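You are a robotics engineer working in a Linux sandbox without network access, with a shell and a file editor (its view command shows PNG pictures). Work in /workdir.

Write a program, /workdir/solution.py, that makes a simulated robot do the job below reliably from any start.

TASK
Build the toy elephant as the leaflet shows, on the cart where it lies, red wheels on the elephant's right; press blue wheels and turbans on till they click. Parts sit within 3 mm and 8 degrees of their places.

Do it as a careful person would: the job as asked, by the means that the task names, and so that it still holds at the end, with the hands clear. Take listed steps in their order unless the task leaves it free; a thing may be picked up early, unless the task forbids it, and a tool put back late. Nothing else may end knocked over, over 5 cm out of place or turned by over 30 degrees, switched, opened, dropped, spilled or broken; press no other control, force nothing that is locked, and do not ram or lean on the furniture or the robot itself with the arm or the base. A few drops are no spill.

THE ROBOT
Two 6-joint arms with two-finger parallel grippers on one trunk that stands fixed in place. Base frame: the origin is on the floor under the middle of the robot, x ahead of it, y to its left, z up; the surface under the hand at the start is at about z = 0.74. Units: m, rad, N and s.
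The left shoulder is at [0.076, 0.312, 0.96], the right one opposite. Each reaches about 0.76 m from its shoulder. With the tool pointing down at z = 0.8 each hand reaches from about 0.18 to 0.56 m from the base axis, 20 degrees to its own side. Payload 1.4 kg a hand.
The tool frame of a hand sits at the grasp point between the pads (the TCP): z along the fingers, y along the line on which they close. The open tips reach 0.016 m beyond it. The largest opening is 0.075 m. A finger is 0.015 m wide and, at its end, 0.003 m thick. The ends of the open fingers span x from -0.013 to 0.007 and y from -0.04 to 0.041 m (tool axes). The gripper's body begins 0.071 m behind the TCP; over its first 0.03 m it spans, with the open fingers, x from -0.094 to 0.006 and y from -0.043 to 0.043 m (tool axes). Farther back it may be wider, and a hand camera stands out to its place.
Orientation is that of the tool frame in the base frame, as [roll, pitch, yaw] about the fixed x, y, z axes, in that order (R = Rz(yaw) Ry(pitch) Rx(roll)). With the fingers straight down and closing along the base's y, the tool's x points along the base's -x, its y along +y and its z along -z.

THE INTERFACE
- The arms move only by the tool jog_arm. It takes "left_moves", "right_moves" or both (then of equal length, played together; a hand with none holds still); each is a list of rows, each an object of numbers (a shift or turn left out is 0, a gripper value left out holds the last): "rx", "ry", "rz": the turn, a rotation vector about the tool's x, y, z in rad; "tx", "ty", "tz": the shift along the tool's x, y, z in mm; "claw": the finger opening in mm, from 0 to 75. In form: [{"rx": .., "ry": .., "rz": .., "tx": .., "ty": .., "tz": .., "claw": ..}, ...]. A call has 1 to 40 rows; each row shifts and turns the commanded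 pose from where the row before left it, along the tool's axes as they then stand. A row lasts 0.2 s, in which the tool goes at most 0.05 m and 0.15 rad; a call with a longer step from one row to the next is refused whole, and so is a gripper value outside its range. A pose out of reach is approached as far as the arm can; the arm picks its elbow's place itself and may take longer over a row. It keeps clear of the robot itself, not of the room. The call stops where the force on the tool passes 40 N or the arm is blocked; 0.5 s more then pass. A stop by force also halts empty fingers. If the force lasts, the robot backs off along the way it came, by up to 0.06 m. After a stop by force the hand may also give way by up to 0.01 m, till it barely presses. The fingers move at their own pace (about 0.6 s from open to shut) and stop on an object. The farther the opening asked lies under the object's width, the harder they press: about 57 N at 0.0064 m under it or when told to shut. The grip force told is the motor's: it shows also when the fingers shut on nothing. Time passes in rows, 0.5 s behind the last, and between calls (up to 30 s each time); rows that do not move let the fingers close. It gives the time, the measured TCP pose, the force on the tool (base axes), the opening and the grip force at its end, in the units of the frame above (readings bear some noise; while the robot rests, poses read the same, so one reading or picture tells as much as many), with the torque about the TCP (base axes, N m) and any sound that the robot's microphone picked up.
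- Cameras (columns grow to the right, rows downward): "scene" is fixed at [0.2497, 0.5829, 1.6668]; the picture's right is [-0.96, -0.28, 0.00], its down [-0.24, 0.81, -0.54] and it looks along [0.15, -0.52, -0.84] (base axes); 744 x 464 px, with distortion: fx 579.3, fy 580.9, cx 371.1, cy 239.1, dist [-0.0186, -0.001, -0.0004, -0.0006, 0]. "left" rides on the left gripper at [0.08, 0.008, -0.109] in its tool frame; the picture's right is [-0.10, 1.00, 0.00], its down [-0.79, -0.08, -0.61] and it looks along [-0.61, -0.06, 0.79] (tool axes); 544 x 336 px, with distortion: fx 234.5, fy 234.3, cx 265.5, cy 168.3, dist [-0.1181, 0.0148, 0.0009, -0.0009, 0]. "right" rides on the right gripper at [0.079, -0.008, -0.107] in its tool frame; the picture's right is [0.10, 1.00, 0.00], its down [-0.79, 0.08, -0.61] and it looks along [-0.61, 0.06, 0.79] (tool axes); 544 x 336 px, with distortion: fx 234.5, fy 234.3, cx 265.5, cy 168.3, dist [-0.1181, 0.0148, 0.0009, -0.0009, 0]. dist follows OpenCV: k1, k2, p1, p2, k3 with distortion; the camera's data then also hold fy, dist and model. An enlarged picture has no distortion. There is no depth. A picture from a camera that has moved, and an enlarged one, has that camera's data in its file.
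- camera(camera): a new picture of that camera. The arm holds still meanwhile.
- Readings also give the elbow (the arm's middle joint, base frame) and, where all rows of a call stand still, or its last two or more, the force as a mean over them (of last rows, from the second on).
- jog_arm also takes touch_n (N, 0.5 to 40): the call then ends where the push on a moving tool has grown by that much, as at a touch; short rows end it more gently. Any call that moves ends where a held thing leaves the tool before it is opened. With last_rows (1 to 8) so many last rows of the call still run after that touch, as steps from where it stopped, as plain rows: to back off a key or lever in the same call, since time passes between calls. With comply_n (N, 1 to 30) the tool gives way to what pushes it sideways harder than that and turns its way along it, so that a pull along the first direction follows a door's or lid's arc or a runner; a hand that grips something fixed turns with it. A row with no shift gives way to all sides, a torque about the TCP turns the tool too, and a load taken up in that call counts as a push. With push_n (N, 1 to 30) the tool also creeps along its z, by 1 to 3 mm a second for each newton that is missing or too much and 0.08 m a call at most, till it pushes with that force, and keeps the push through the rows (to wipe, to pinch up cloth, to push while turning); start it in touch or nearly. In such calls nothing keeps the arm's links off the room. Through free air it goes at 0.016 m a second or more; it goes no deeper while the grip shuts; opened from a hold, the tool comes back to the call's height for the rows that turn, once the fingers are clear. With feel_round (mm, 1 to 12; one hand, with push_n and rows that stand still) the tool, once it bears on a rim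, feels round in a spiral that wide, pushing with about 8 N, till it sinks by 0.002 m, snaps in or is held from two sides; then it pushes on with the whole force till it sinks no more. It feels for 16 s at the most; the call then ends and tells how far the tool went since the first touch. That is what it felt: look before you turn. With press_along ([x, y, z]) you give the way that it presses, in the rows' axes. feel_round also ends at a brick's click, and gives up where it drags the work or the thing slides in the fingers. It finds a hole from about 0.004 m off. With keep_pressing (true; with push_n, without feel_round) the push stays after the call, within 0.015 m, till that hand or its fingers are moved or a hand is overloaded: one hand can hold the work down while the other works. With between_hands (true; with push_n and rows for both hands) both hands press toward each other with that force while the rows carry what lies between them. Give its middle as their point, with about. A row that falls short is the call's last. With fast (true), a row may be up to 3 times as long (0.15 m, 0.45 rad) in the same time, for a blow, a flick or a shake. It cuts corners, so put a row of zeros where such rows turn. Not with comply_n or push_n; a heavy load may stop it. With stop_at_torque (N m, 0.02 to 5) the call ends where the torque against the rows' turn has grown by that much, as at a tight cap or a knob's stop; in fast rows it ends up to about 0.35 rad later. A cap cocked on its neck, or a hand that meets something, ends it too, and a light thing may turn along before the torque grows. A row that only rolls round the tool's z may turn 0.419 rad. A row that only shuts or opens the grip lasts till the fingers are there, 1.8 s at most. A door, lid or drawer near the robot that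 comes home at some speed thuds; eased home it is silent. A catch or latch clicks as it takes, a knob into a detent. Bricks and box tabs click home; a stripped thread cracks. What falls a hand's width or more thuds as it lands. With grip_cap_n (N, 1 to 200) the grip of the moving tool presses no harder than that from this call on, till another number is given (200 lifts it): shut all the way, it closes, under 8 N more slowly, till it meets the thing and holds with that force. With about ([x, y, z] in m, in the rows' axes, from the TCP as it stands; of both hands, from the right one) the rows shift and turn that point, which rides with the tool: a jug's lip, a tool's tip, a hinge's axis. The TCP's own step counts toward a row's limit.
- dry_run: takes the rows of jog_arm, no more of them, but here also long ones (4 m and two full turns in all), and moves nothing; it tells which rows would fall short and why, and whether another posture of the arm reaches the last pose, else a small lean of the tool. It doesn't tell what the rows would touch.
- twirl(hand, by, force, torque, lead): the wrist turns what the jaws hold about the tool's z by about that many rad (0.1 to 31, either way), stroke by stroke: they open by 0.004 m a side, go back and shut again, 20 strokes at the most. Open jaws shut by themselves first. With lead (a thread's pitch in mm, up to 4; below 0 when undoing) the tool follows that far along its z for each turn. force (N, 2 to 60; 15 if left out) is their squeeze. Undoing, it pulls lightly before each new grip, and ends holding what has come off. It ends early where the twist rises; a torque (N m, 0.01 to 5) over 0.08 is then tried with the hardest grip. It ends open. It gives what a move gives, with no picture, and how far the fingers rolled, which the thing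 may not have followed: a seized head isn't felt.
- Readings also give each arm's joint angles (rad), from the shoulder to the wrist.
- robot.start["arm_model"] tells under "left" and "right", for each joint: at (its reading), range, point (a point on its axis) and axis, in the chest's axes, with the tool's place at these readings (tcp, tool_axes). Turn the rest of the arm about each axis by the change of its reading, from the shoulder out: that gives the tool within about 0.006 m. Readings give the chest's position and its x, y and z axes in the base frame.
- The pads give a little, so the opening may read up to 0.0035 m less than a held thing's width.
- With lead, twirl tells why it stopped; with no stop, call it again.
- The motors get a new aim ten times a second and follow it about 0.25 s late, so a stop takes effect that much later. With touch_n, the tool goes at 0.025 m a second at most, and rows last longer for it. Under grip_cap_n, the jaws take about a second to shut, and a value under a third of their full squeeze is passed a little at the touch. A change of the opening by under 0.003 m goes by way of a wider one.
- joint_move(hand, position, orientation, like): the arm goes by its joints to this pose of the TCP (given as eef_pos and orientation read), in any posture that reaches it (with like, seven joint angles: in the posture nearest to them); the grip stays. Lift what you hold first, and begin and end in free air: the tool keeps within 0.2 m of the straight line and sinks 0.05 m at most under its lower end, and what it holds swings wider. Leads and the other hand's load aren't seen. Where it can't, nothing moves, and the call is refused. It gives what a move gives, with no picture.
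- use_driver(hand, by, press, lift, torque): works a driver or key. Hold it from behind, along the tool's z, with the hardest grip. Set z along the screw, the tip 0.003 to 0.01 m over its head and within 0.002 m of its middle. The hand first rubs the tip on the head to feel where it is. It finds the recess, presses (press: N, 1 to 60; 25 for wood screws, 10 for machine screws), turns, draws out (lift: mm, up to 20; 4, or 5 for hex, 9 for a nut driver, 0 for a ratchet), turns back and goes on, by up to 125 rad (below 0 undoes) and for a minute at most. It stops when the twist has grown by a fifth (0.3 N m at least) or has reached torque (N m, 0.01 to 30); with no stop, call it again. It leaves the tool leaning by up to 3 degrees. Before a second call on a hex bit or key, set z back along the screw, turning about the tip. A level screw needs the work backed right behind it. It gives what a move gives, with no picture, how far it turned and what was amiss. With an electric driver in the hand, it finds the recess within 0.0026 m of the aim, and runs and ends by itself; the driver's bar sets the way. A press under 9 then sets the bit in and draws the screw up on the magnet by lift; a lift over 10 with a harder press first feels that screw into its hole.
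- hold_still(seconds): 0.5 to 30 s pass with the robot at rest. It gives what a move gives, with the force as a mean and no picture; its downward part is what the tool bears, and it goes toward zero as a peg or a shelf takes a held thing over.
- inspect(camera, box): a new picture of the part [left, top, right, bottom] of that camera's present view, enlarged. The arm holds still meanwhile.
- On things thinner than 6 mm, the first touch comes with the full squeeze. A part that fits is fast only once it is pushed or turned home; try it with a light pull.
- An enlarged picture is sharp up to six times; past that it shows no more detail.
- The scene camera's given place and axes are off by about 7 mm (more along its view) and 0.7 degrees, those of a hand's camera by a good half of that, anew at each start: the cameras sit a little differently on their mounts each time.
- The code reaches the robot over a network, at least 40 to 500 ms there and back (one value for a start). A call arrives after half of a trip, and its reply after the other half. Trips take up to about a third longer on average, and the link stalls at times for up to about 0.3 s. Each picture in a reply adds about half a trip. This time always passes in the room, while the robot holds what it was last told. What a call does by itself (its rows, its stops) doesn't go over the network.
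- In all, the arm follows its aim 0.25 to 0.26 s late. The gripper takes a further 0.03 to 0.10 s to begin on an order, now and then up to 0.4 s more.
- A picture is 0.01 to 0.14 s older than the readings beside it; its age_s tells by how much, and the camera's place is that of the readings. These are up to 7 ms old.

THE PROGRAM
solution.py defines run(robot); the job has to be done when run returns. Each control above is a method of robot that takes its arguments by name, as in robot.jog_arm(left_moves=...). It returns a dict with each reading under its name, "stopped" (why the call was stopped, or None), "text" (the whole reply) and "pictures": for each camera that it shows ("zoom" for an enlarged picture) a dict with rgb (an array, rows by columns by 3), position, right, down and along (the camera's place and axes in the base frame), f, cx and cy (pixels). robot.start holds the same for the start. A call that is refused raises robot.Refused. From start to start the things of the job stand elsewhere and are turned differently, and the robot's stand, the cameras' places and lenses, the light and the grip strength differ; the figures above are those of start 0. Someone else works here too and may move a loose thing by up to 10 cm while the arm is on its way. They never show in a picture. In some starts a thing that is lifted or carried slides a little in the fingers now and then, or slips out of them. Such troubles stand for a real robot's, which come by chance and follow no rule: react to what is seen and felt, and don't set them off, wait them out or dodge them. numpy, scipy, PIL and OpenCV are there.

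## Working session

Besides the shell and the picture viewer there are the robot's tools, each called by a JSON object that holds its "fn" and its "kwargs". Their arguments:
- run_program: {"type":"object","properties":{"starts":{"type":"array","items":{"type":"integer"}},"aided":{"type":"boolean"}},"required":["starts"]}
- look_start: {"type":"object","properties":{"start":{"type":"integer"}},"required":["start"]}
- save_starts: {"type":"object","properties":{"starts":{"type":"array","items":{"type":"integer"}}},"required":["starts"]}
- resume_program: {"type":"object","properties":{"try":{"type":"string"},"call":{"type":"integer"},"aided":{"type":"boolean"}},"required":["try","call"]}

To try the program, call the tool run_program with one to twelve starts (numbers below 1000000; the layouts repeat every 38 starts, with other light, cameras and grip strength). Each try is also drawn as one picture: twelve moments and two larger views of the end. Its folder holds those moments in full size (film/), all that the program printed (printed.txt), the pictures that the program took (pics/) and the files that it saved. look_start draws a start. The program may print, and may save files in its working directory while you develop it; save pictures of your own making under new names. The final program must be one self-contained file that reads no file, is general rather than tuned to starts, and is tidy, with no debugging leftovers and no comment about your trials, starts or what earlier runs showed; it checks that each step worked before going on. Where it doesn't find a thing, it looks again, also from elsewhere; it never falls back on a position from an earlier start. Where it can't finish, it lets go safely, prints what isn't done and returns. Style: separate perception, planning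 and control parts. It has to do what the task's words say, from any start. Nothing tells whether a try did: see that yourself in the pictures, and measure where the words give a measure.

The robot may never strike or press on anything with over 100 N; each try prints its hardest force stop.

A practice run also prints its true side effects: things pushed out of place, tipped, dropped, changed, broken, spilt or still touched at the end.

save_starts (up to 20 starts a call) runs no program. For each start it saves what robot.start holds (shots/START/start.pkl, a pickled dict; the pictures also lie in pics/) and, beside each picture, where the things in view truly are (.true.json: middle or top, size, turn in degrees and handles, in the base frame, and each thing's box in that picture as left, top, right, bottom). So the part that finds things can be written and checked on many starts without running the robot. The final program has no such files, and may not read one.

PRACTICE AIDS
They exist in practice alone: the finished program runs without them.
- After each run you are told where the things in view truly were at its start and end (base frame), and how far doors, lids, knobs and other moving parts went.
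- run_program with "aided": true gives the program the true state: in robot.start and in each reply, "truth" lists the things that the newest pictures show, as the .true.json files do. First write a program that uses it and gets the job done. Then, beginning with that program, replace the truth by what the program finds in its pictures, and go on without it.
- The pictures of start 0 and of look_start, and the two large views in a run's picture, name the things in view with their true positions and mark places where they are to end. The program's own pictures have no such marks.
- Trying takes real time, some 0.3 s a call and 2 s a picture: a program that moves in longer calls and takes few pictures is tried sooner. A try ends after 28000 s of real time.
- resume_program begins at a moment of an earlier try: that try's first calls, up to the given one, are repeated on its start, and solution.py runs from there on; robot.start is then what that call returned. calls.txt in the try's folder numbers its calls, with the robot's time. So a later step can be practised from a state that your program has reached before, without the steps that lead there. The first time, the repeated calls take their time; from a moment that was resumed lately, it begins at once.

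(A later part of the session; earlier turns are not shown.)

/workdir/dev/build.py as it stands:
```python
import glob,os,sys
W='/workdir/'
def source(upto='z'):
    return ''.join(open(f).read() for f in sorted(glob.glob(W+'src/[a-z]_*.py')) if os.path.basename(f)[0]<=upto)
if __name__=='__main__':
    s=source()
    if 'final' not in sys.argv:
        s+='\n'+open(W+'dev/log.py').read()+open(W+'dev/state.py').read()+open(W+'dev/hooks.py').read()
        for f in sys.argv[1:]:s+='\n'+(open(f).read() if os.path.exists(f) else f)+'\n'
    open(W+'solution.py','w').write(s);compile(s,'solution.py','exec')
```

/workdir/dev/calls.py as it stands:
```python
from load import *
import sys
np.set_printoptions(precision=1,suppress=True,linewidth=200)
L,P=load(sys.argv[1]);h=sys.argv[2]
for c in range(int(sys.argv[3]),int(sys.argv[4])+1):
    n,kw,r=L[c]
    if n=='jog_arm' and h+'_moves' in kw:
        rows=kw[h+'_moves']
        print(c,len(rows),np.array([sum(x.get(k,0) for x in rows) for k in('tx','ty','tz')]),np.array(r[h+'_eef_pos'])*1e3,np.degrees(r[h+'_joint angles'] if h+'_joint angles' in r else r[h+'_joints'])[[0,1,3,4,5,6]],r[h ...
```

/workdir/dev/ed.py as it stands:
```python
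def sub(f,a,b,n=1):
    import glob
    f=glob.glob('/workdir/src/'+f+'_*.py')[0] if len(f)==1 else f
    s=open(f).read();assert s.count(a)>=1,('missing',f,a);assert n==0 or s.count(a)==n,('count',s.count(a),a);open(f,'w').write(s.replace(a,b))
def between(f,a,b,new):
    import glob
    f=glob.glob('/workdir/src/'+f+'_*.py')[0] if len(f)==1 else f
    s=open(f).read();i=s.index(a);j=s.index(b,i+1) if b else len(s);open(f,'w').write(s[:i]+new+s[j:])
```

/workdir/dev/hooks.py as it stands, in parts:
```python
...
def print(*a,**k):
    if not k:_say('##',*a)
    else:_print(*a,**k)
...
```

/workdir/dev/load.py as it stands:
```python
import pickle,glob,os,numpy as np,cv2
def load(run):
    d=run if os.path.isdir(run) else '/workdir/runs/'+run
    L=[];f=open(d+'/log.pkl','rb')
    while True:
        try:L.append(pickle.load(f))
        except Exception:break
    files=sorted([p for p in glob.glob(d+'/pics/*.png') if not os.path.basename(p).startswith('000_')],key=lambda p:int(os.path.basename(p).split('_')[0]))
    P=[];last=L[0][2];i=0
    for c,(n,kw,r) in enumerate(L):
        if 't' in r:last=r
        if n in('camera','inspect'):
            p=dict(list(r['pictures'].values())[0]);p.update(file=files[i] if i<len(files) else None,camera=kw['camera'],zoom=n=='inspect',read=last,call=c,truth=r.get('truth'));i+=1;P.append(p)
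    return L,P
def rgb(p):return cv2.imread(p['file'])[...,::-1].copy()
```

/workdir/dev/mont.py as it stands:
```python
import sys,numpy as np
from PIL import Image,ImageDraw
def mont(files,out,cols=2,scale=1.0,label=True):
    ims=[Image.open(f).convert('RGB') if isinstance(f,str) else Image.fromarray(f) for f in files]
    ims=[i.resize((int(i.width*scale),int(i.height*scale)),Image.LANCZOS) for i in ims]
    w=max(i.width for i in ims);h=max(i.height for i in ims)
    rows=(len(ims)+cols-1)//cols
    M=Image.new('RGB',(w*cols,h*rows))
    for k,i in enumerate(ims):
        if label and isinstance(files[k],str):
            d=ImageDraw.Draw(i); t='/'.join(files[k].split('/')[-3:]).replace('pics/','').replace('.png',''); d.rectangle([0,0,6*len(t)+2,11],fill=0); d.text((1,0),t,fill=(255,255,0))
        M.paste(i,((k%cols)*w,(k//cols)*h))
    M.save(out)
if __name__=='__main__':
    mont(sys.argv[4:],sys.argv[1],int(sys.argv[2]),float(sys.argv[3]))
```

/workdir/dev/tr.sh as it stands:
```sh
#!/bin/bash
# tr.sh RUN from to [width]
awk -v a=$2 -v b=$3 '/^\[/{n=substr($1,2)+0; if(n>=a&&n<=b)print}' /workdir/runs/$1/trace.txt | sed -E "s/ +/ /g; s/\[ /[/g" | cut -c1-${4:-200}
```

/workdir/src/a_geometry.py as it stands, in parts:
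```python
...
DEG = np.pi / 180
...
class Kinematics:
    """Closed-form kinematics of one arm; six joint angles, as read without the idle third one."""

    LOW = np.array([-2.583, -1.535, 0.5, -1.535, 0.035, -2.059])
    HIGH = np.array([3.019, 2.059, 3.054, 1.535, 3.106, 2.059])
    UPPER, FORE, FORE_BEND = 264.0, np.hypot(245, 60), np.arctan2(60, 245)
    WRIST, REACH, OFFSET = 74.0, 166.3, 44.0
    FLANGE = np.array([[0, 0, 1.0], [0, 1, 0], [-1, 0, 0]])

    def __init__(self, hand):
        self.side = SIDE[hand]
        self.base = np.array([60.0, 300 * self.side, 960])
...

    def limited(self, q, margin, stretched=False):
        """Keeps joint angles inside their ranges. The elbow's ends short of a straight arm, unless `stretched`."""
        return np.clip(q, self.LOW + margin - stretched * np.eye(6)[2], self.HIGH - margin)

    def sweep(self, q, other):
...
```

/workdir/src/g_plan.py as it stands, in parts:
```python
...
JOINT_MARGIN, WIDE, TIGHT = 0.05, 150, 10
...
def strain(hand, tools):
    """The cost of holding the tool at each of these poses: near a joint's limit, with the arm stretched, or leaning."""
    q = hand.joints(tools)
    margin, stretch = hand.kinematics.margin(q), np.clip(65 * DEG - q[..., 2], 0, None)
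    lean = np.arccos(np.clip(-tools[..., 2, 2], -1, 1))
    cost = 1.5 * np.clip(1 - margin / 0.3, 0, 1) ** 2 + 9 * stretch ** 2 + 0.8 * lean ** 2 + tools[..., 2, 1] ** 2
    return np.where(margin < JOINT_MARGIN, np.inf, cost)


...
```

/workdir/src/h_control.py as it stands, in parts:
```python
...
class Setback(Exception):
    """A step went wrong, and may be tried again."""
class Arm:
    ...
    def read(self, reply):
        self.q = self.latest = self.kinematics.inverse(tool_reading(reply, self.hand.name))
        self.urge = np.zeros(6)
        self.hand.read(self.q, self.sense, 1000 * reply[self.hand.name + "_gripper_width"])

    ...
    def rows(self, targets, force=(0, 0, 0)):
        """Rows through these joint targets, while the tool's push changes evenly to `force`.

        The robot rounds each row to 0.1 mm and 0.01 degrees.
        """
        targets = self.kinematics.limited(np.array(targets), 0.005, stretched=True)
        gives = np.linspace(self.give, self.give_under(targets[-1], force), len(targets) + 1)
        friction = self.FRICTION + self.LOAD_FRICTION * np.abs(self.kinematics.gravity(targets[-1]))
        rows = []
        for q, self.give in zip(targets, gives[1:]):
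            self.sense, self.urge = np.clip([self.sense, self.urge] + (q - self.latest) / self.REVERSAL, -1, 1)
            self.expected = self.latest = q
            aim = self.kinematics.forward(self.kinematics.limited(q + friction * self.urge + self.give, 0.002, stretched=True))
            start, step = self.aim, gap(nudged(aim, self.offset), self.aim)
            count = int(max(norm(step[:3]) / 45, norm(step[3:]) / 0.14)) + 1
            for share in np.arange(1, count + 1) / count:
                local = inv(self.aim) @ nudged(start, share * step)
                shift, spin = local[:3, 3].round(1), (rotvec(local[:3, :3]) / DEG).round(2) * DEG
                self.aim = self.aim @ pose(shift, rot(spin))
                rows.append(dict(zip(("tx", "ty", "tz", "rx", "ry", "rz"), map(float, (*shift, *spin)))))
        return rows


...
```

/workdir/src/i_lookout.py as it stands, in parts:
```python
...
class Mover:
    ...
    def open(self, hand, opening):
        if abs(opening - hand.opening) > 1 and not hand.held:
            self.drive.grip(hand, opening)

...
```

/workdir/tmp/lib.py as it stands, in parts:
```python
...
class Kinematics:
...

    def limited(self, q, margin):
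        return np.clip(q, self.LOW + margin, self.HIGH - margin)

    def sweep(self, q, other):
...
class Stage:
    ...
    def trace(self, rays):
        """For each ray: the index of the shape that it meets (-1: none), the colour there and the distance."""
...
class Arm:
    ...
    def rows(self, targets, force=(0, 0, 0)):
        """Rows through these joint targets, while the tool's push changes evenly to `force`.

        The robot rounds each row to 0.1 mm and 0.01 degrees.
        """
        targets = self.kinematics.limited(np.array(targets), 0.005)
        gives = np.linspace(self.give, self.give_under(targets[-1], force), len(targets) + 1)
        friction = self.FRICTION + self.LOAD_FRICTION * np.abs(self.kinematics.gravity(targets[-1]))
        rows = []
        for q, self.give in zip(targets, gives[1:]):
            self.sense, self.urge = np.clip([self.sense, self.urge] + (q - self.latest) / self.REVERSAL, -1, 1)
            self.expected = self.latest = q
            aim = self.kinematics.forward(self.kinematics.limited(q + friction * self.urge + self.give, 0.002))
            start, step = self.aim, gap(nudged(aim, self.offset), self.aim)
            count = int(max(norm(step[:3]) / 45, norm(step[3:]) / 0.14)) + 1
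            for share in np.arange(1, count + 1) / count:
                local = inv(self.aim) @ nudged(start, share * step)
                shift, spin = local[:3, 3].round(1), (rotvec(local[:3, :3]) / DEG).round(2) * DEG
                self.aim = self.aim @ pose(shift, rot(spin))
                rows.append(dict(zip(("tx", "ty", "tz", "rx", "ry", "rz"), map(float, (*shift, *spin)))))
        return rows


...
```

```bash
cd /workdir; cat > tmp/e.py <<'E'
from ed import *
sub('a','''    def limited(self, q, margin, stretched=False):
        """Keeps joint angles inside their ranges. The elbow's ends short of a straight arm, unless `stretched`."""
        return np.clip(q, self.LOW + margin - stretched * np.eye(6)[2], self.HIGH - margin)
''','''    def limited(self, q, margin):
        return np.clip(q, self.LOW + margin, self.HIGH - margin)
''')
sub('a','''-1.535, 0.5, -1.535''','''-1.535, 0.45, -1.535''')
sub('h','''        targets = self.kinematics.limited(np.array(targets), 0.005, stretched=True)''',
'''        if min(q[2] for q in targets) < min(self.kinematics.LOW[2], self.q[2] - 0.05):
            raise Setback("the arm would have to stretch too far")
        targets = self.kinematics.limited(np.array(targets), 0.005)''')
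sub('h',''', 0.002, stretched=True))''',''', 0.002))''')
sub('g','''np.where(margin < JOINT_MARGIN, np.inf, cost)''','''np.where((margin < JOINT_MARGIN) | (stretch > 25 * DEG), np.inf, cost)''')
E
PYTHONPATH=dev python tmp/e.py; cd dev; (timeout 1500 python t13.py 4 5 14 17 1 2 3 6 7 8 9 10 11 12 13 15 16 18 19 0 > ../tmp/a.txt 2>&1 &); cd ..; grep -H "left the tool" runs/02*/trace.txt runs/030*/trace.txt | grep Setback | cut -c1-90; for r in 152 161; do grep -n "STAGED" runs/031_start$r/trace.txt; done;  dev/tr.sh 031_start161 840 905 200 | grep -v "inspect\|follow -> \(axle\|eleph\|ears\|sad\|seat\|rider\)\|view\|route" | head -30
```

```text
runs/026_start43/trace.txt:[684] ## Setback at the parasol: stopped in row 14 (right hand)
runs/026_start47/trace.txt:[153] ## Setback at the front blue wheel: stopped in row 22 (le
runs/029_start14/trace.txt:[286] ## Setback at the elephant: stopped in row 12 (left hand)
runs/029_start14/trace.txt:[361] ## Setback at the ears: stopped in row 6 (right hand): th
runs/029_start14/trace.txt:[391] ## Setback at the ears: stopped in row 9 (right hand): th
runs/029_start40/trace.txt:[85] ## Setback at the rear axle: stopped in row 9 (left hand):
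runs/029_start89/trace.txt:[94] ## Setback at the rear axle: stopped in row 10 (left hand)
runs/030_start116/trace.txt:[100] ## Setback at the rear axle: stopped in row 9 (left hand
168:[330] ## Setback at the rear blue wheel: STAGED 74
295:[558] ## Setback at the ears: STAGED 44
456:[892] ## Setback at the front rider: STAGED 71
573:[1068] ## Setback at the rear turban: STAGED 76
58:[99] ## Setback at the rear axle: STAGED 74
166:[331] ## Setback at the elephant: STAGED 80
213:[437] ## Setback at the ears: STAGED 47
332:[683] ## Setback at the front rider: STAGED 69
424:[840] ## Setback at the rear turban: STAGED 89
[840] ## Setback at the rear turban: STAGED 89
[851] ADVANCE rear turban t=1449 real=1751 cpu=231
[853] follow -> turban True s0.88x148 / s0.88x147 / s0.89x151 err[6.5 0.3 -0.1] sd[0.17, 0.29, 0.13]
[858] find -> turban True scene [7.2 -2.4 0.2] [549.2 314.6 748.2] up1.00
[863] follow -> turban True l0.60x160 s0.59x160 l0.49x42 / l0.86x160 s0.85x160 l0.72x38 err[4.6 0.4 3.8] sd[0.22, 0.21, 0.25]
[863] next_carry rear turban None .
[863] next_carry -> <turban 1.0 to rear turban>
[863] take turban <left c0.5 z[0.1, -0.01, -1.0] x[0.3 1. 0. ] at[545.7 317.7 761.3] o39>
[867] follow -> turban True l0.89x160 s0.90x160 l0.78x61 / l0.91x160 s0.88x160 l0.85x61 / l0.92x160 s0.88x160 l0.83x61 err[4.6 0.6 3.9] sd[0.18, 0.2, 0.18]
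[872] follow -> turban True l0.91x160 s0.90x138 / l0.90x160 s0.90x132 err[4.6 0.6 3.9] sd[0.2, 0.2, 0.16]
[877] follow -> turban True l0.86x160 s0.88x92 / l0.86x160 s0.83x93 err[4.5 0.5 2.8] sd[0.28, 0.3, 0.32] inhand[0.1 -0.1 16.9][-0.27, 0.021, -0.963] w20.0
[877] bring <turban 1.0 to rear turban>
[880] follow -> turban True l0.81x160 s0.85x136 / l0.81x160 s0.86x137 err[5. 1. 3.7] sd[0.21, 0.29, 0.25] inhand[-0.1 -0.2 17. ][-0.265, 0.026, -0.964] w20.0
[880] insert <left c0.3 z[0.21, -0.19, -0.96] x[-0.7 0.7 -0.3] at[409.9 85.2 950.6] o39> rear turban
[884] follow -> turban True l0.81x160 s0.87x136 r0.77x91 / l0.80x160 s0.85x138 r0.76x91 err[4.9 1.2 3.8] sd[0.14, 0.19, 0.14] inhand[-0.2 -0.2 17. ][-0.258, 0.028, -0.966] w20.0
[884] settle -> None 15.0 d=18.9 lat[0.4 0.2 -0. ] F[1.5 -0.4 0.5]
[885] settle -> None 10.0 d=8.9 lat[-0.2 0.8 -0. ] F[-3.5 2.5 0.1]
[888] follow -> turban True l0.82x160 s0.84x138 r0.82x78 / l0.81x160 s0.86x139 r0.80x82 err[4.9 1.2 3.8] sd[0.13, 0.17, 0.13] inhand[-0.3 -0.1 17.1][-0.258, 0.03, -0.966] w20.0
[890] settle -> None 8.5 d=9.4 lat[0.4 0. 0. ] F[1.1 -0.6 1.1]
[892] stir -> None 0.0 d=8.7 lat[0.3 -1.8 0. ] F[-1.3 0.3 0.9]
[892] feed -> False 0.0 d=8.7 lat[0.3 -1.8 0. ] F[-1.3 0.3 0.9]
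[893] settle -> None 15.0 d=13.3 lat[0.1 -0. 0. ] F[-4.4 1.5 -1.9]
[894] settle -> None 10.0 d=9.5 lat[-0.7 -0.6 0. ] F[4.6 -3.5 1.1]
[897] follow -> turban True l0.82x160 s0.79x138 r0.80x80 / l0.82x160 s0.83x135 r0.84x85 err[5.6 1.5 3.5] sd[0.13, 0.16, 0.13] inhand[-0. -0.2 17. ][-0.257, 0.029, -0.966] w20.0
[898] settle -> None 10.0 d=10.7 lat[-0.6 0.5 -0. ] F[-1.9 0.9 -1.2]
[901] follow -> turban True l0.83x160 s0.86x140 r0.83x79 / l0.83x160 s0.85x137 r0.83x84 err[4.5 0.9 3.6] sd[0.12, 0.16, 0.13] inhand[-0.3 -0.2 17.1][-0.258, 0.031, -0.966] w20.0
```

```bash
cd /workdir/dev; cat > st.py <<'E'
from load import *
import sys,re,glob
for d in sorted(glob.glob('/workdir/runs/'+sys.argv[1]+'*')):
    run=d.split('/')[-1];L,P=load(run);out=[]
    for m in re.finditer(r'\[(\d+)\] ## Setback at the ([a-z ]+): (STAGED|stopped in row \d+ \(\w+ hand\): the held)',open(d+'/trace.txt').read()):
        c=int(m[1]);name=m[2].split()[-1]
        name={'wheel':'blue wheel','elephant':'wooden elephant'}.get(name,name)
        got=None
        for j in range(c+3,min(c+45,len(L))):
            ts=[t for t in L[j][2].get('truth') or [] if name in t['name']]
            ts=[t for t in ts if t['centre'][2]<.83]
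            if ts:
                got=[(round(1e3*t['centre'][2]),t.get('tilt',t.get('tilt_deg'))) for t in ts]
                if j>c+14:break
        out.append(f"{c} {name[-6:]}{'' if m[3]=='STAGED' else '!'} {got}")
    print(run[4:],*out,sep=' | ')
E
grep -n "tilt" calls.py | head -3; python st.py 031; python st.py 02 | grep '|'; python - <<'E'
from load import *
from mont import mont
import cv2,numpy as np
ims=[]
for run,cs in (('031_start161',range(861,885)),('031_start152',range(1160,1185))):
    L,P=load(run);ps=[p for p in P if p['call'] in cs][:40];ps=[p for p in ps if p['f']>700]
    ims+=[cv2.resize(rgb(p),(372,232))[...,::-1] for p in ps[:8]]
while len(ims)%4:ims.append(0*ims[0])
cv2.imwrite('/workdir/tmp/v.png',np.vstack([np.hstack(ims[i:i+4]) for i in range(0,len(ims),4)]))
E
```

```text
9:        print(c,len(rows),np.array([sum(x.get(k,0) for x in rows) for k in('tx','ty','tz')]),np.array(r[h+'_eef_pos'])*1e3,np.degrees(r[h+'_joint angles'] if h+'_joint angles' in r else r[h+'_joints'])[[0,1,3,4,5,6]],r[h+'_contact_force'],r[h+'_gripper_width'],[ (t['centre'],t.get('yaw'),t.get('tilt')) for t in r.get('truth') or [] if len(sys.argv)>5 and sys.argv[5] in t['name']])
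start152 | 330  wheel [(746, 0), (767, 90)] | 558 ears [(751, 88)] | 892 rider [(749, 90)] | 1068 turban [(748, 0), (748, 180)]
start153 | 108 axle [(755, 105), (767, 90)] | 335 ephant [(812, 85)]
start154 | 123 axle [(767, 90), (754, 105)] | 392 ears [(743, 90)] | 456 ears! [(743, 90)] | 491 ears! [(743, 90)] | 520 ears! [(743, 90)]
start156 | 260  wheel [(767, 90), (746, 0)] | 459 ears! [(782, 0)] | 539 saddle [(760, 90)]
start157
start159 | 212  wheel [(767, 90), (746, 0)] | 433 ears [(743, 90)] | 476 ears! [(743, 90)] | 506 ears! [(743, 90)] | 549 ears! [(743, 90)] | 588 ears! [(743, 90)]
start161 | 99 axle [(755, 105), (767, 90)] | 331 ephant [(754, 90)] | 437 ears [(743, 90)] | 683 rider [(749, 90)] | 840 turban [(748, 163), (748, 0)]
start163 | 336 ephant [(812, 85)] | 530 ears [(743, 90)] | 565 ears! [(743, 90)]
start166 | 110 axle [(767, 90), (755, 105)] | 151 axle! [(767, 90), (754, 105)] | 370  wheel [(746, 0), (767, 90)]
start168 | 202  wheel [(746, 0), (767, 90)] | 248  wheel! [(746, 0), (767, 90)] | 387 ephant! [(791, 0)] | 462 ears [(743, 90)] | 497 ears! [(743, 90)]
start169 | 273  wheel [(746, 0), (767, 90)] | 644 ephant [(809, 43)]
start171 | 251  wheel [(746, 0), (767, 90)] | 416 ears [(743, 90)] | 459 ears! [(743, 90)]
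start43 | 684 arasol! [(776, 129)]
start47 | 153  wheel! [(768, 90), (768, 90)]
start14 | 286 ephant! [(791, 0)] | 361 ears! [(770, 0)] | 391 ears! [(770, 0)]
start40 | 85 axle! [(768, 90), (767, 90)]
start89 | 94 axle! [(767, 90), (768, 90)]
```

View /workdir/tmp/v.png

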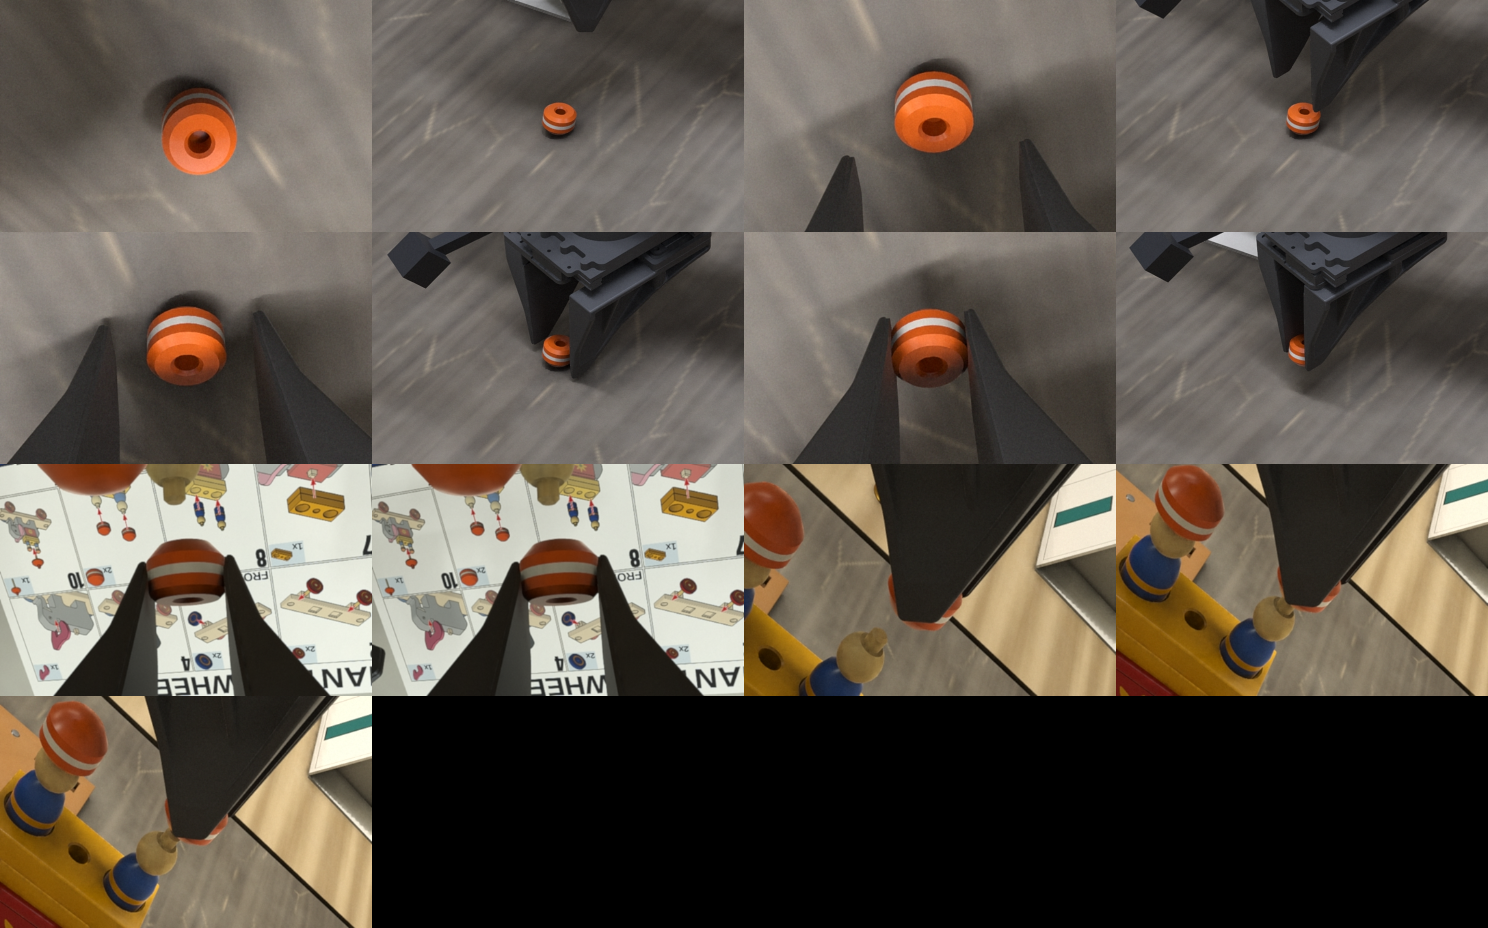

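```bash
cd /workdir && cat tmp/a.txt | tail -60 && ps aux | grep python | head; wc -l src/*
```

```text
agent    13680  0.0  0.0   7696  3140 ?        S    08:43   0:00 timeout 1500 python t13.py 4 5 14 17 1 2 3 6 7 8 9 10 11 12 13 15 16 18 19 0
agent    13739  0.0  0.0   4320  2680 ?        S    08:44   0:00 grep python
   188 src/a_geometry.py
   219 src/b_solids.py
   256 src/c_shapes.py
   280 src/d_vision.py
   257 src/e_belief.py
   428 src/f_world.py
   578 src/g_plan.py
   156 src/h_control.py
   164 src/i_lookout.py
   325 src/j_fitter.py
   145 src/k_builder.py
  2996 total
```

```bash
cd /workdir && python dev/build.py && timeout 500 python dev/smoke.py 5 2>&1 | tail -8; cat tmp/a.txt | tail -30
```

```text
[879] ## The elephant is built.
110s
4 [533. 130.] 87s clear-tur:l2.1(-10,-10)> clear-ele:l3.5(40,40)> clear-gua:l0.4(20,20)>[9s] sad:l5.9(50,50)> rid:l6.4(50,50)>[9s]
```

```bash
cd /workdir && cat src/h_control.py src/i_lookout.py
```

```text
# ======================================================================
# Control: the soft arms, moved by the belief
# ======================================================================

class Setback(Exception):
    """A step went wrong, and may be tried again."""


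class Arm:
    """Turns joint targets into rows. Rows only shift the motors' aim, so that aim is tracked here.

    The aim leads the joints by their friction and by what they give under a load, and the tool by a learnt offset.
    """

    STIFFNESS = np.array([80, 80, 80, 10, 10, 10]) * 1e3
    FRICTION, LOAD_FRICTION = np.array([0.15, 0.11, 0.15, 0.22, 0.26, 0.24]) * DEG, 0.027 * DEG
    REVERSAL, MOST_OFFSET = 0.25 * DEG, np.repeat([25, 4 * DEG], 3)

    def __init__(self, hand, reply):
        self.hand, self.kinematics = hand, hand.kinematics
        self.sense, self.give = np.zeros(6), np.zeros(6)
        self.read(reply)
        self.restart()

    def read(self, reply):
        self.q = self.latest = self.kinematics.inverse(tool_reading(reply, self.hand.name))
        self.urge = np.zeros(6)
        self.hand.read(self.q, self.sense, 1000 * reply[self.hand.name + "_gripper_width"])

    def restart(self):
        """Takes the aim from where the arm is."""
        self.aim, self.expected = self.kinematics.forward(self.q + self.give), self.q
        self.offset, self.lessons = np.zeros(6), 0

    def learn(self, gain, blocked=(0, 0, 0)):
        """Adds a share of the last move's miss to the offset, except along a direction that may be blocked."""
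        self.lessons += 1
        miss = gap(self.kinematics.forward(self.expected), self.kinematics.forward(self.q))
        miss[:3] -= np.multiply(blocked, miss[:3] @ blocked)
        self.offset = np.clip(self.offset + max(gain, 0.8 / self.lessons) * miss, -self.MOST_OFFSET, self.MOST_OFFSET)

    def give_under(self, q, force):
        """How far the joints give when the tool bears the held part and pushes with this force."""
        wrench, part = np.r_[force, 0.0, 0.0, 0.0], self.hand.held
        if part:
            lever = self.kinematics.forward(q)[:3, :3] @ apply(part.T, part.kind.centre)
            wrench += part.kind.weight * np.r_[Z, np.cross(lever, Z)]
        return wrench @ self.kinematics.jacobian(q) / self.STIFFNESS

    def rows(self, targets, force=(0, 0, 0)):
        """Rows through these joint targets, while the tool's push changes evenly to `force`.

        The robot rounds each row to 0.1 mm and 0.01 degrees.
        """
        if min(q[2] for q in targets) < min(self.kinematics.LOW[2], self.q[2] - 0.05):
            raise Setback("the arm would have to stretch too far")
        targets = self.kinematics.limited(np.array(targets), 0.005)
        gives = np.linspace(self.give, self.give_under(targets[-1], force), len(targets) + 1)
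        friction = self.FRICTION + self.LOAD_FRICTION * np.abs(self.kinematics.gravity(targets[-1]))
        rows = []
        for q, self.give in zip(targets, gives[1:]):
            self.sense, self.urge = np.clip([self.sense, self.urge] + (q - self.latest) / self.REVERSAL, -1, 1)
            self.expected = self.latest = q
            aim = self.kinematics.forward(self.kinematics.limited(q + friction * self.urge + self.give, 0.002))
            start, step = self.aim, gap(nudged(aim, self.offset), self.aim)
            count = int(max(norm(step[:3]) / 45, norm(step[3:]) / 0.14)) + 1
            for share in np.arange(1, count + 1) / count:
                local = inv(self.aim) @ nudged(start, share * step)
                shift, spin = local[:3, 3].round(1), (rotvec(local[:3, :3]) / DEG).round(2) * DEG
                self.aim = self.aim @ pose(shift, rot(spin))
                rows.append(dict(zip(("tx", "ty", "tz", "rx", "ry", "rz"), map(float, (*shift, *spin)))))
        return rows


class Drive:
    """Moves the hands to true poses, and listens for clicks."""

    def __init__(self, robot, world):
        self.robot, self.reply, self.clicks = robot, robot.start, 0
        self.arms = {hand: Arm(hand, robot.start) for hand in world.hands.values()}

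    def play(self, moves, **options):
        """Plays {hand: rows} together."""
        length = max(map(len, moves.values()))
        for first in range(0, length, 40):
            rows = {hand.name + "_moves": (rows + [{}] * (length - len(rows)))[first:first + 40]
                    for hand, rows in moves.items()}
            try:
                reply = self.reply = self.robot.jog_arm(**rows, **options)
            except self.robot.Refused as refusal:
                reply = dict(self.reply, heard=None, stopped=f"a move was refused ({refusal})")
            self.clicks += any(sound in str(reply.get("heard")) for sound in ("click", "snap"))
            for arm in self.arms.values():
                arm.read(reply)
            if reply["stopped"] or "out of reach" in reply["text"]:
                self.recover(moves, reply["stopped"])
                raise Setback(reply["stopped"] or "the arm fell short")

    def recover(self, moving, stopped):
        """Finds the aims again after rows were cut short. A stop ends the push of both arms."""
        for hand, arm in self.arms.items():
            if stopped:
                emptied = hand in moving and "left the tool" in stopped
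                arm.give = np.zeros(6) if emptied else arm.give_under(arm.q, 0 * Z)
            if stopped or hand in moving:
                arm.restart()

    def run(self, hand, path):
        """Runs along joint angles through free air, slowly at both ends."""
        arm = self.arms[hand]
        corners = np.array([arm.expected, *path])
        marks = np.cumsum([0] + [arm.kinematics.sweep(a, b) + 1e-6 for a, b in pairwise(corners)])
        stops = [0]
        while stops[-1] < marks[-1]:
            stops.append(stops[-1] + min(6 + 0.5 * stops[-1], 4 + 0.3 * (marks[-1] - stops[-1]), 30 if hand.held else 45))
        targets = np.column_stack([np.interp(stops[1:], marks, angles) for angles in corners.T])
        self.play({hand: arm.rows(targets) + [{}]})
        arm.learn(0.15)

    def slide(self, hand, start, end, pace=5):
        """Moves along a straight line, by `pace` in each row."""
        step = gap(end, start)
        shares = evenly(0, 1, pace / (norm(step[:3]) + 60 * norm(step[3:]) + 1e-6))[1:]
        self.play({hand: self.arms[hand].rows([hand.exact_joints(nudged(start, share * step)) for share in shares])})

    def settle(self, hand, T, tolerance, point=(0, 0, 7), loose=(0, 0, 0)):
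        """Goes to a pose in free air till a point of the tool is within tolerance, or thrice that along `loose`.

        Every move scatters a little, so the tolerance grows from one try to the next.
        """
        arm = self.arms[hand]
        offset = arm.offset
        for attempt in range(10):
            miss = apply(T, point) - apply(hand.pose, point)
            if norm(miss) > (4 + 14 * 0.7 ** attempt if attempt else 80):
                arm.offset = offset
                raise Setback("the hand doesn't get to its pose")
            close = norm(miss - np.multiply(loose, miss @ loose) * 2 / 3) < (1 + 0.2 * attempt) * tolerance
            if close and norm(gap(T, hand.pose)[3:]) < DEG:
                return
            self.slide(hand, hand.pose, T)
            arm.learn(0.3)

    def push(self, pushes, rows=3):
        """Holds each hand at a pose while it pushes with a force: {hand: (pose, force)}."""
        self.play({hand: self.arms[hand].rows([hand.exact_joints(T)] * rows, force) for hand, (T, force) in pushes.items()})

    def relax(self, *hands):
        """Lets the hands rest where they are, pushing on nothing."""
        rows = 2 + int(max(np.abs(self.arms[hand].give).max() for hand in hands) / 0.03)
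        self.push({hand: (hand.pose, (0, 0, 0)) for hand in hands}, rows)

    def grip(self, hand, opening, force=200):
        self.play({hand: [{"claw": float(np.clip(opening, 0, 75))}, {}]}, grip_cap_n=force)


# ======================================================================
# Control: getting about, and looking
# ======================================================================

class Mover:
    """Takes a hand along planned paths, and the other one out of its way."""

    def __init__(self, world, planner, drive):
        self.world, self.planner, self.drive = world, planner, drive

    def go(self, hand, T, opening=None):
        """Goes to a pose and an opening; was there a way?"""
        drive, opening = self.drive, hand.opening if opening is None else opening
        route = self.planner.route(hand, T, opening)
        if route is None:
            return False
        if route.leaving.any():
            drive.slide(hand, hand.pose, shifted(hand.pose, route.leaving))
        self.open(hand, route.opening)
        drive.run(hand, route.path)
        self.open(hand, opening)
        if route.arriving.any():
            drive.settle(hand, shifted(T, -route.arriving), 2)
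            drive.slide(hand, shifted(T, -route.arriving), T)
        return True

    def open(self, hand, opening):
        if abs(opening - hand.opening) > 1 and not hand.held:
            self.drive.grip(hand, opening)

    def park(self, hand):
        rest = self.planner.rest_pose(hand)
        return not hand.engaged and (norm(gap(rest, hand.pose)[:3]) < 20 or self.go(hand, rest))

    def make_room(self, hand, tools):
        if self.planner.nears_other(hand, tools, 75, 50):
            self.park(self.world.other(hand))

    def travel(self, hand, T, opening=None):
        if not self.go(hand, T, opening) and not (self.park(self.world.other(hand)) and self.go(hand, T, opening)):
            raise Setback("no clear path")


class Lookout:
    """Chooses and takes the pictures."""

    def __init__(self, world, planner, mover):
        self.world, self.planner, self.mover = world, planner, mover

    def close_ups(self, part, point=None, radius=None):
        """Enlarged pictures of a part from the cameras that see it, the best view first."""
        world = self.world
        point, radius = part.centre if point is None else point, radius or part.kind.radius + 18
        shares = {camera: world.in_sight(camera, part) for camera in world.cameras}
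        cameras = sorted(shares, key=lambda camera: -shares[camera] / np.sqrt(norm(camera.pose[:3, 3] - point)))
        return [picture for camera in cameras if shares[camera] > 0.2 and (picture := camera.zoom(point, radius))]

    def view(self, hand, point, elevation, distance, **wishes):
        """Takes a hand to where its camera sees a point; did it get there?"""
        T = self.planner.viewpoint(hand, point, elevation, distance, **wishes)
        return T is not None and self.mover.go(hand, T)

    def survey(self):
        """Finds the cart, the errors of the cameras and arms, and the parts."""
        world = self.world
        found = world.find_bench(world.scene.first)
        for hand in world.hands.values():
            self.mover.drive.run(hand, [hand.joints(self.planner.rest_pose(hand))])
        if not found and not world.find_bench(world.scene.shoot()):
            raise Setback("the cart isn't to be seen")
        world.observe([world.scene.shoot(), world.scene.zoom(world.cart.centre, 110)])
        picture = world.scene.shoot()
        self.spot(picture, usual=True)
        placed = world.align([world.leaflet], picture)
        for hand in world.hands.values():
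            for aside, distance in ((60, 400), (180, 330)):
                if self.view(hand, world.cart.centre + SIDE[hand.name] * aside * Y, 65, distance, bulk=WIDE):
                    picture = hand.camera.shoot()
                    world.observe([picture])
                    self.spot(picture, usual=True)
                    placed = placed or world.align([world.leaflet], picture)
            world.align(hand.fingers, hand.camera.zoom(hand.pose[:3, 3], 25 + hand.opening / 3))
            self.mover.park(hand)

    def spot(self, picture, usual):
        """Looks in one picture for all the missing parts."""
        absent = set()
        for part in self.world.missing():
            if part.kind not in absent and not self.world.find(part, picture, part.kind.rests[:1 if usual else None]):
                absent.add(part.kind)

    def views(self, part, point=None, radius=None):
        """Yields pictures of a part: from where the cameras are, and then from one place after another."""
        world = self.world
        yield self.close_ups(part, point, radius)
        hands = [hand for hand in world.hands.values() if not (hand.held or hand.engaged)]
        for skip, hand in product(range(2), sorted(hands, key=lambda hand: norm(hand.kinematics.base - part.centre))):
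            if world.other(hand) in hands:
                self.mover.park(world.other(hand))
            if self.view(hand, part.centre, 45, 200 + part.kind.radius, skip=skip, bulk=part.kind.radius):
                yield self.close_ups(part, point, radius) + [hand.camera.shoot()]

    def recall(self, part):
        """Looks for a missing part in its rack."""
        for T in self.world.free_racks(part.kind):
            part.put(T, ON_TABLE, self.world.bench)
            part.known = True
            part.known = any(self.world.follow(part, pictures, (SLIGHTLY, DISPLACED)) for pictures in islice(self.views(part), 2))
            if part.known:
                return

    def glimpses(self):
        """Yields wide pictures of the table from one place after another."""
        world = self.world
        yield world.scene.shoot()
        for hand in world.hands.values():
            for x, y in product((-110, 130), (60, 260)):
                self.mover.park(world.other(hand))
                if self.view(hand, apply(world.bench.pose, (x, SIDE[hand.name] * y, 20)), 70, 330, bulk=WIDE):
                    picture = hand.camera.shoot()
                    world.observe([picture])
                    yield picture

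    def confirm(self, part):
        """Counts a part that was just found as missing again, unless a closer look bears it out."""
        closer = islice(self.views(part), 1, 3)
        part.known = any(self.world.follow(part, pictures, (SLIGHTLY, DISPLACED), least=SURE) for pictures in closer)

    def hunt(self):
        """Looks with all cameras at once for the missing parts, which may lie on or against something."""
        world = self.world
        for holder in world.holders:
            point = apply(holder.pose, holder.points.mean(0) * (X + Y))
            for hand in world.hands.values() if world.missing() else ():
                self.view(hand, point + 40 * Z, 50, 300, across=Y, bulk=WIDE)
            for part in world.missing():
                any(world.find_anyhow(part, spot) for spot in islice(world.sightings(part.kind, point), 2))

    def search(self):
        """Looks for the missing parts in their racks, then on the table, and then anywhere."""
        world = self.world
        for hand in world.hands.values():
            self.mover.park(hand)
        for part in world.missing():
            self.recall(part)
        glimpses = self.glimpses()
        while (missing := world.missing()) and (picture := next(glimpses, None)):
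            self.spot(picture, usual=False)
            for part in missing:
                if part.known:
                    self.confirm(part)
        self.hunt()

    def refresh(self):
        """Makes sure that the spare parts still lie where they did, and finds those that don't."""
        world = self.world
        fit = world.fit([world.scene.shoot()])
        for part in world.spares():
            if fit.best_support(part) < SEEN and world.in_sight(world.scene, part) > 0.7:
                part.known = world.follow(part, self.close_ups(part), (ON_TABLE, 25 * ON_TABLE, DISPLACED))
        if world.missing():
            self.search()
```

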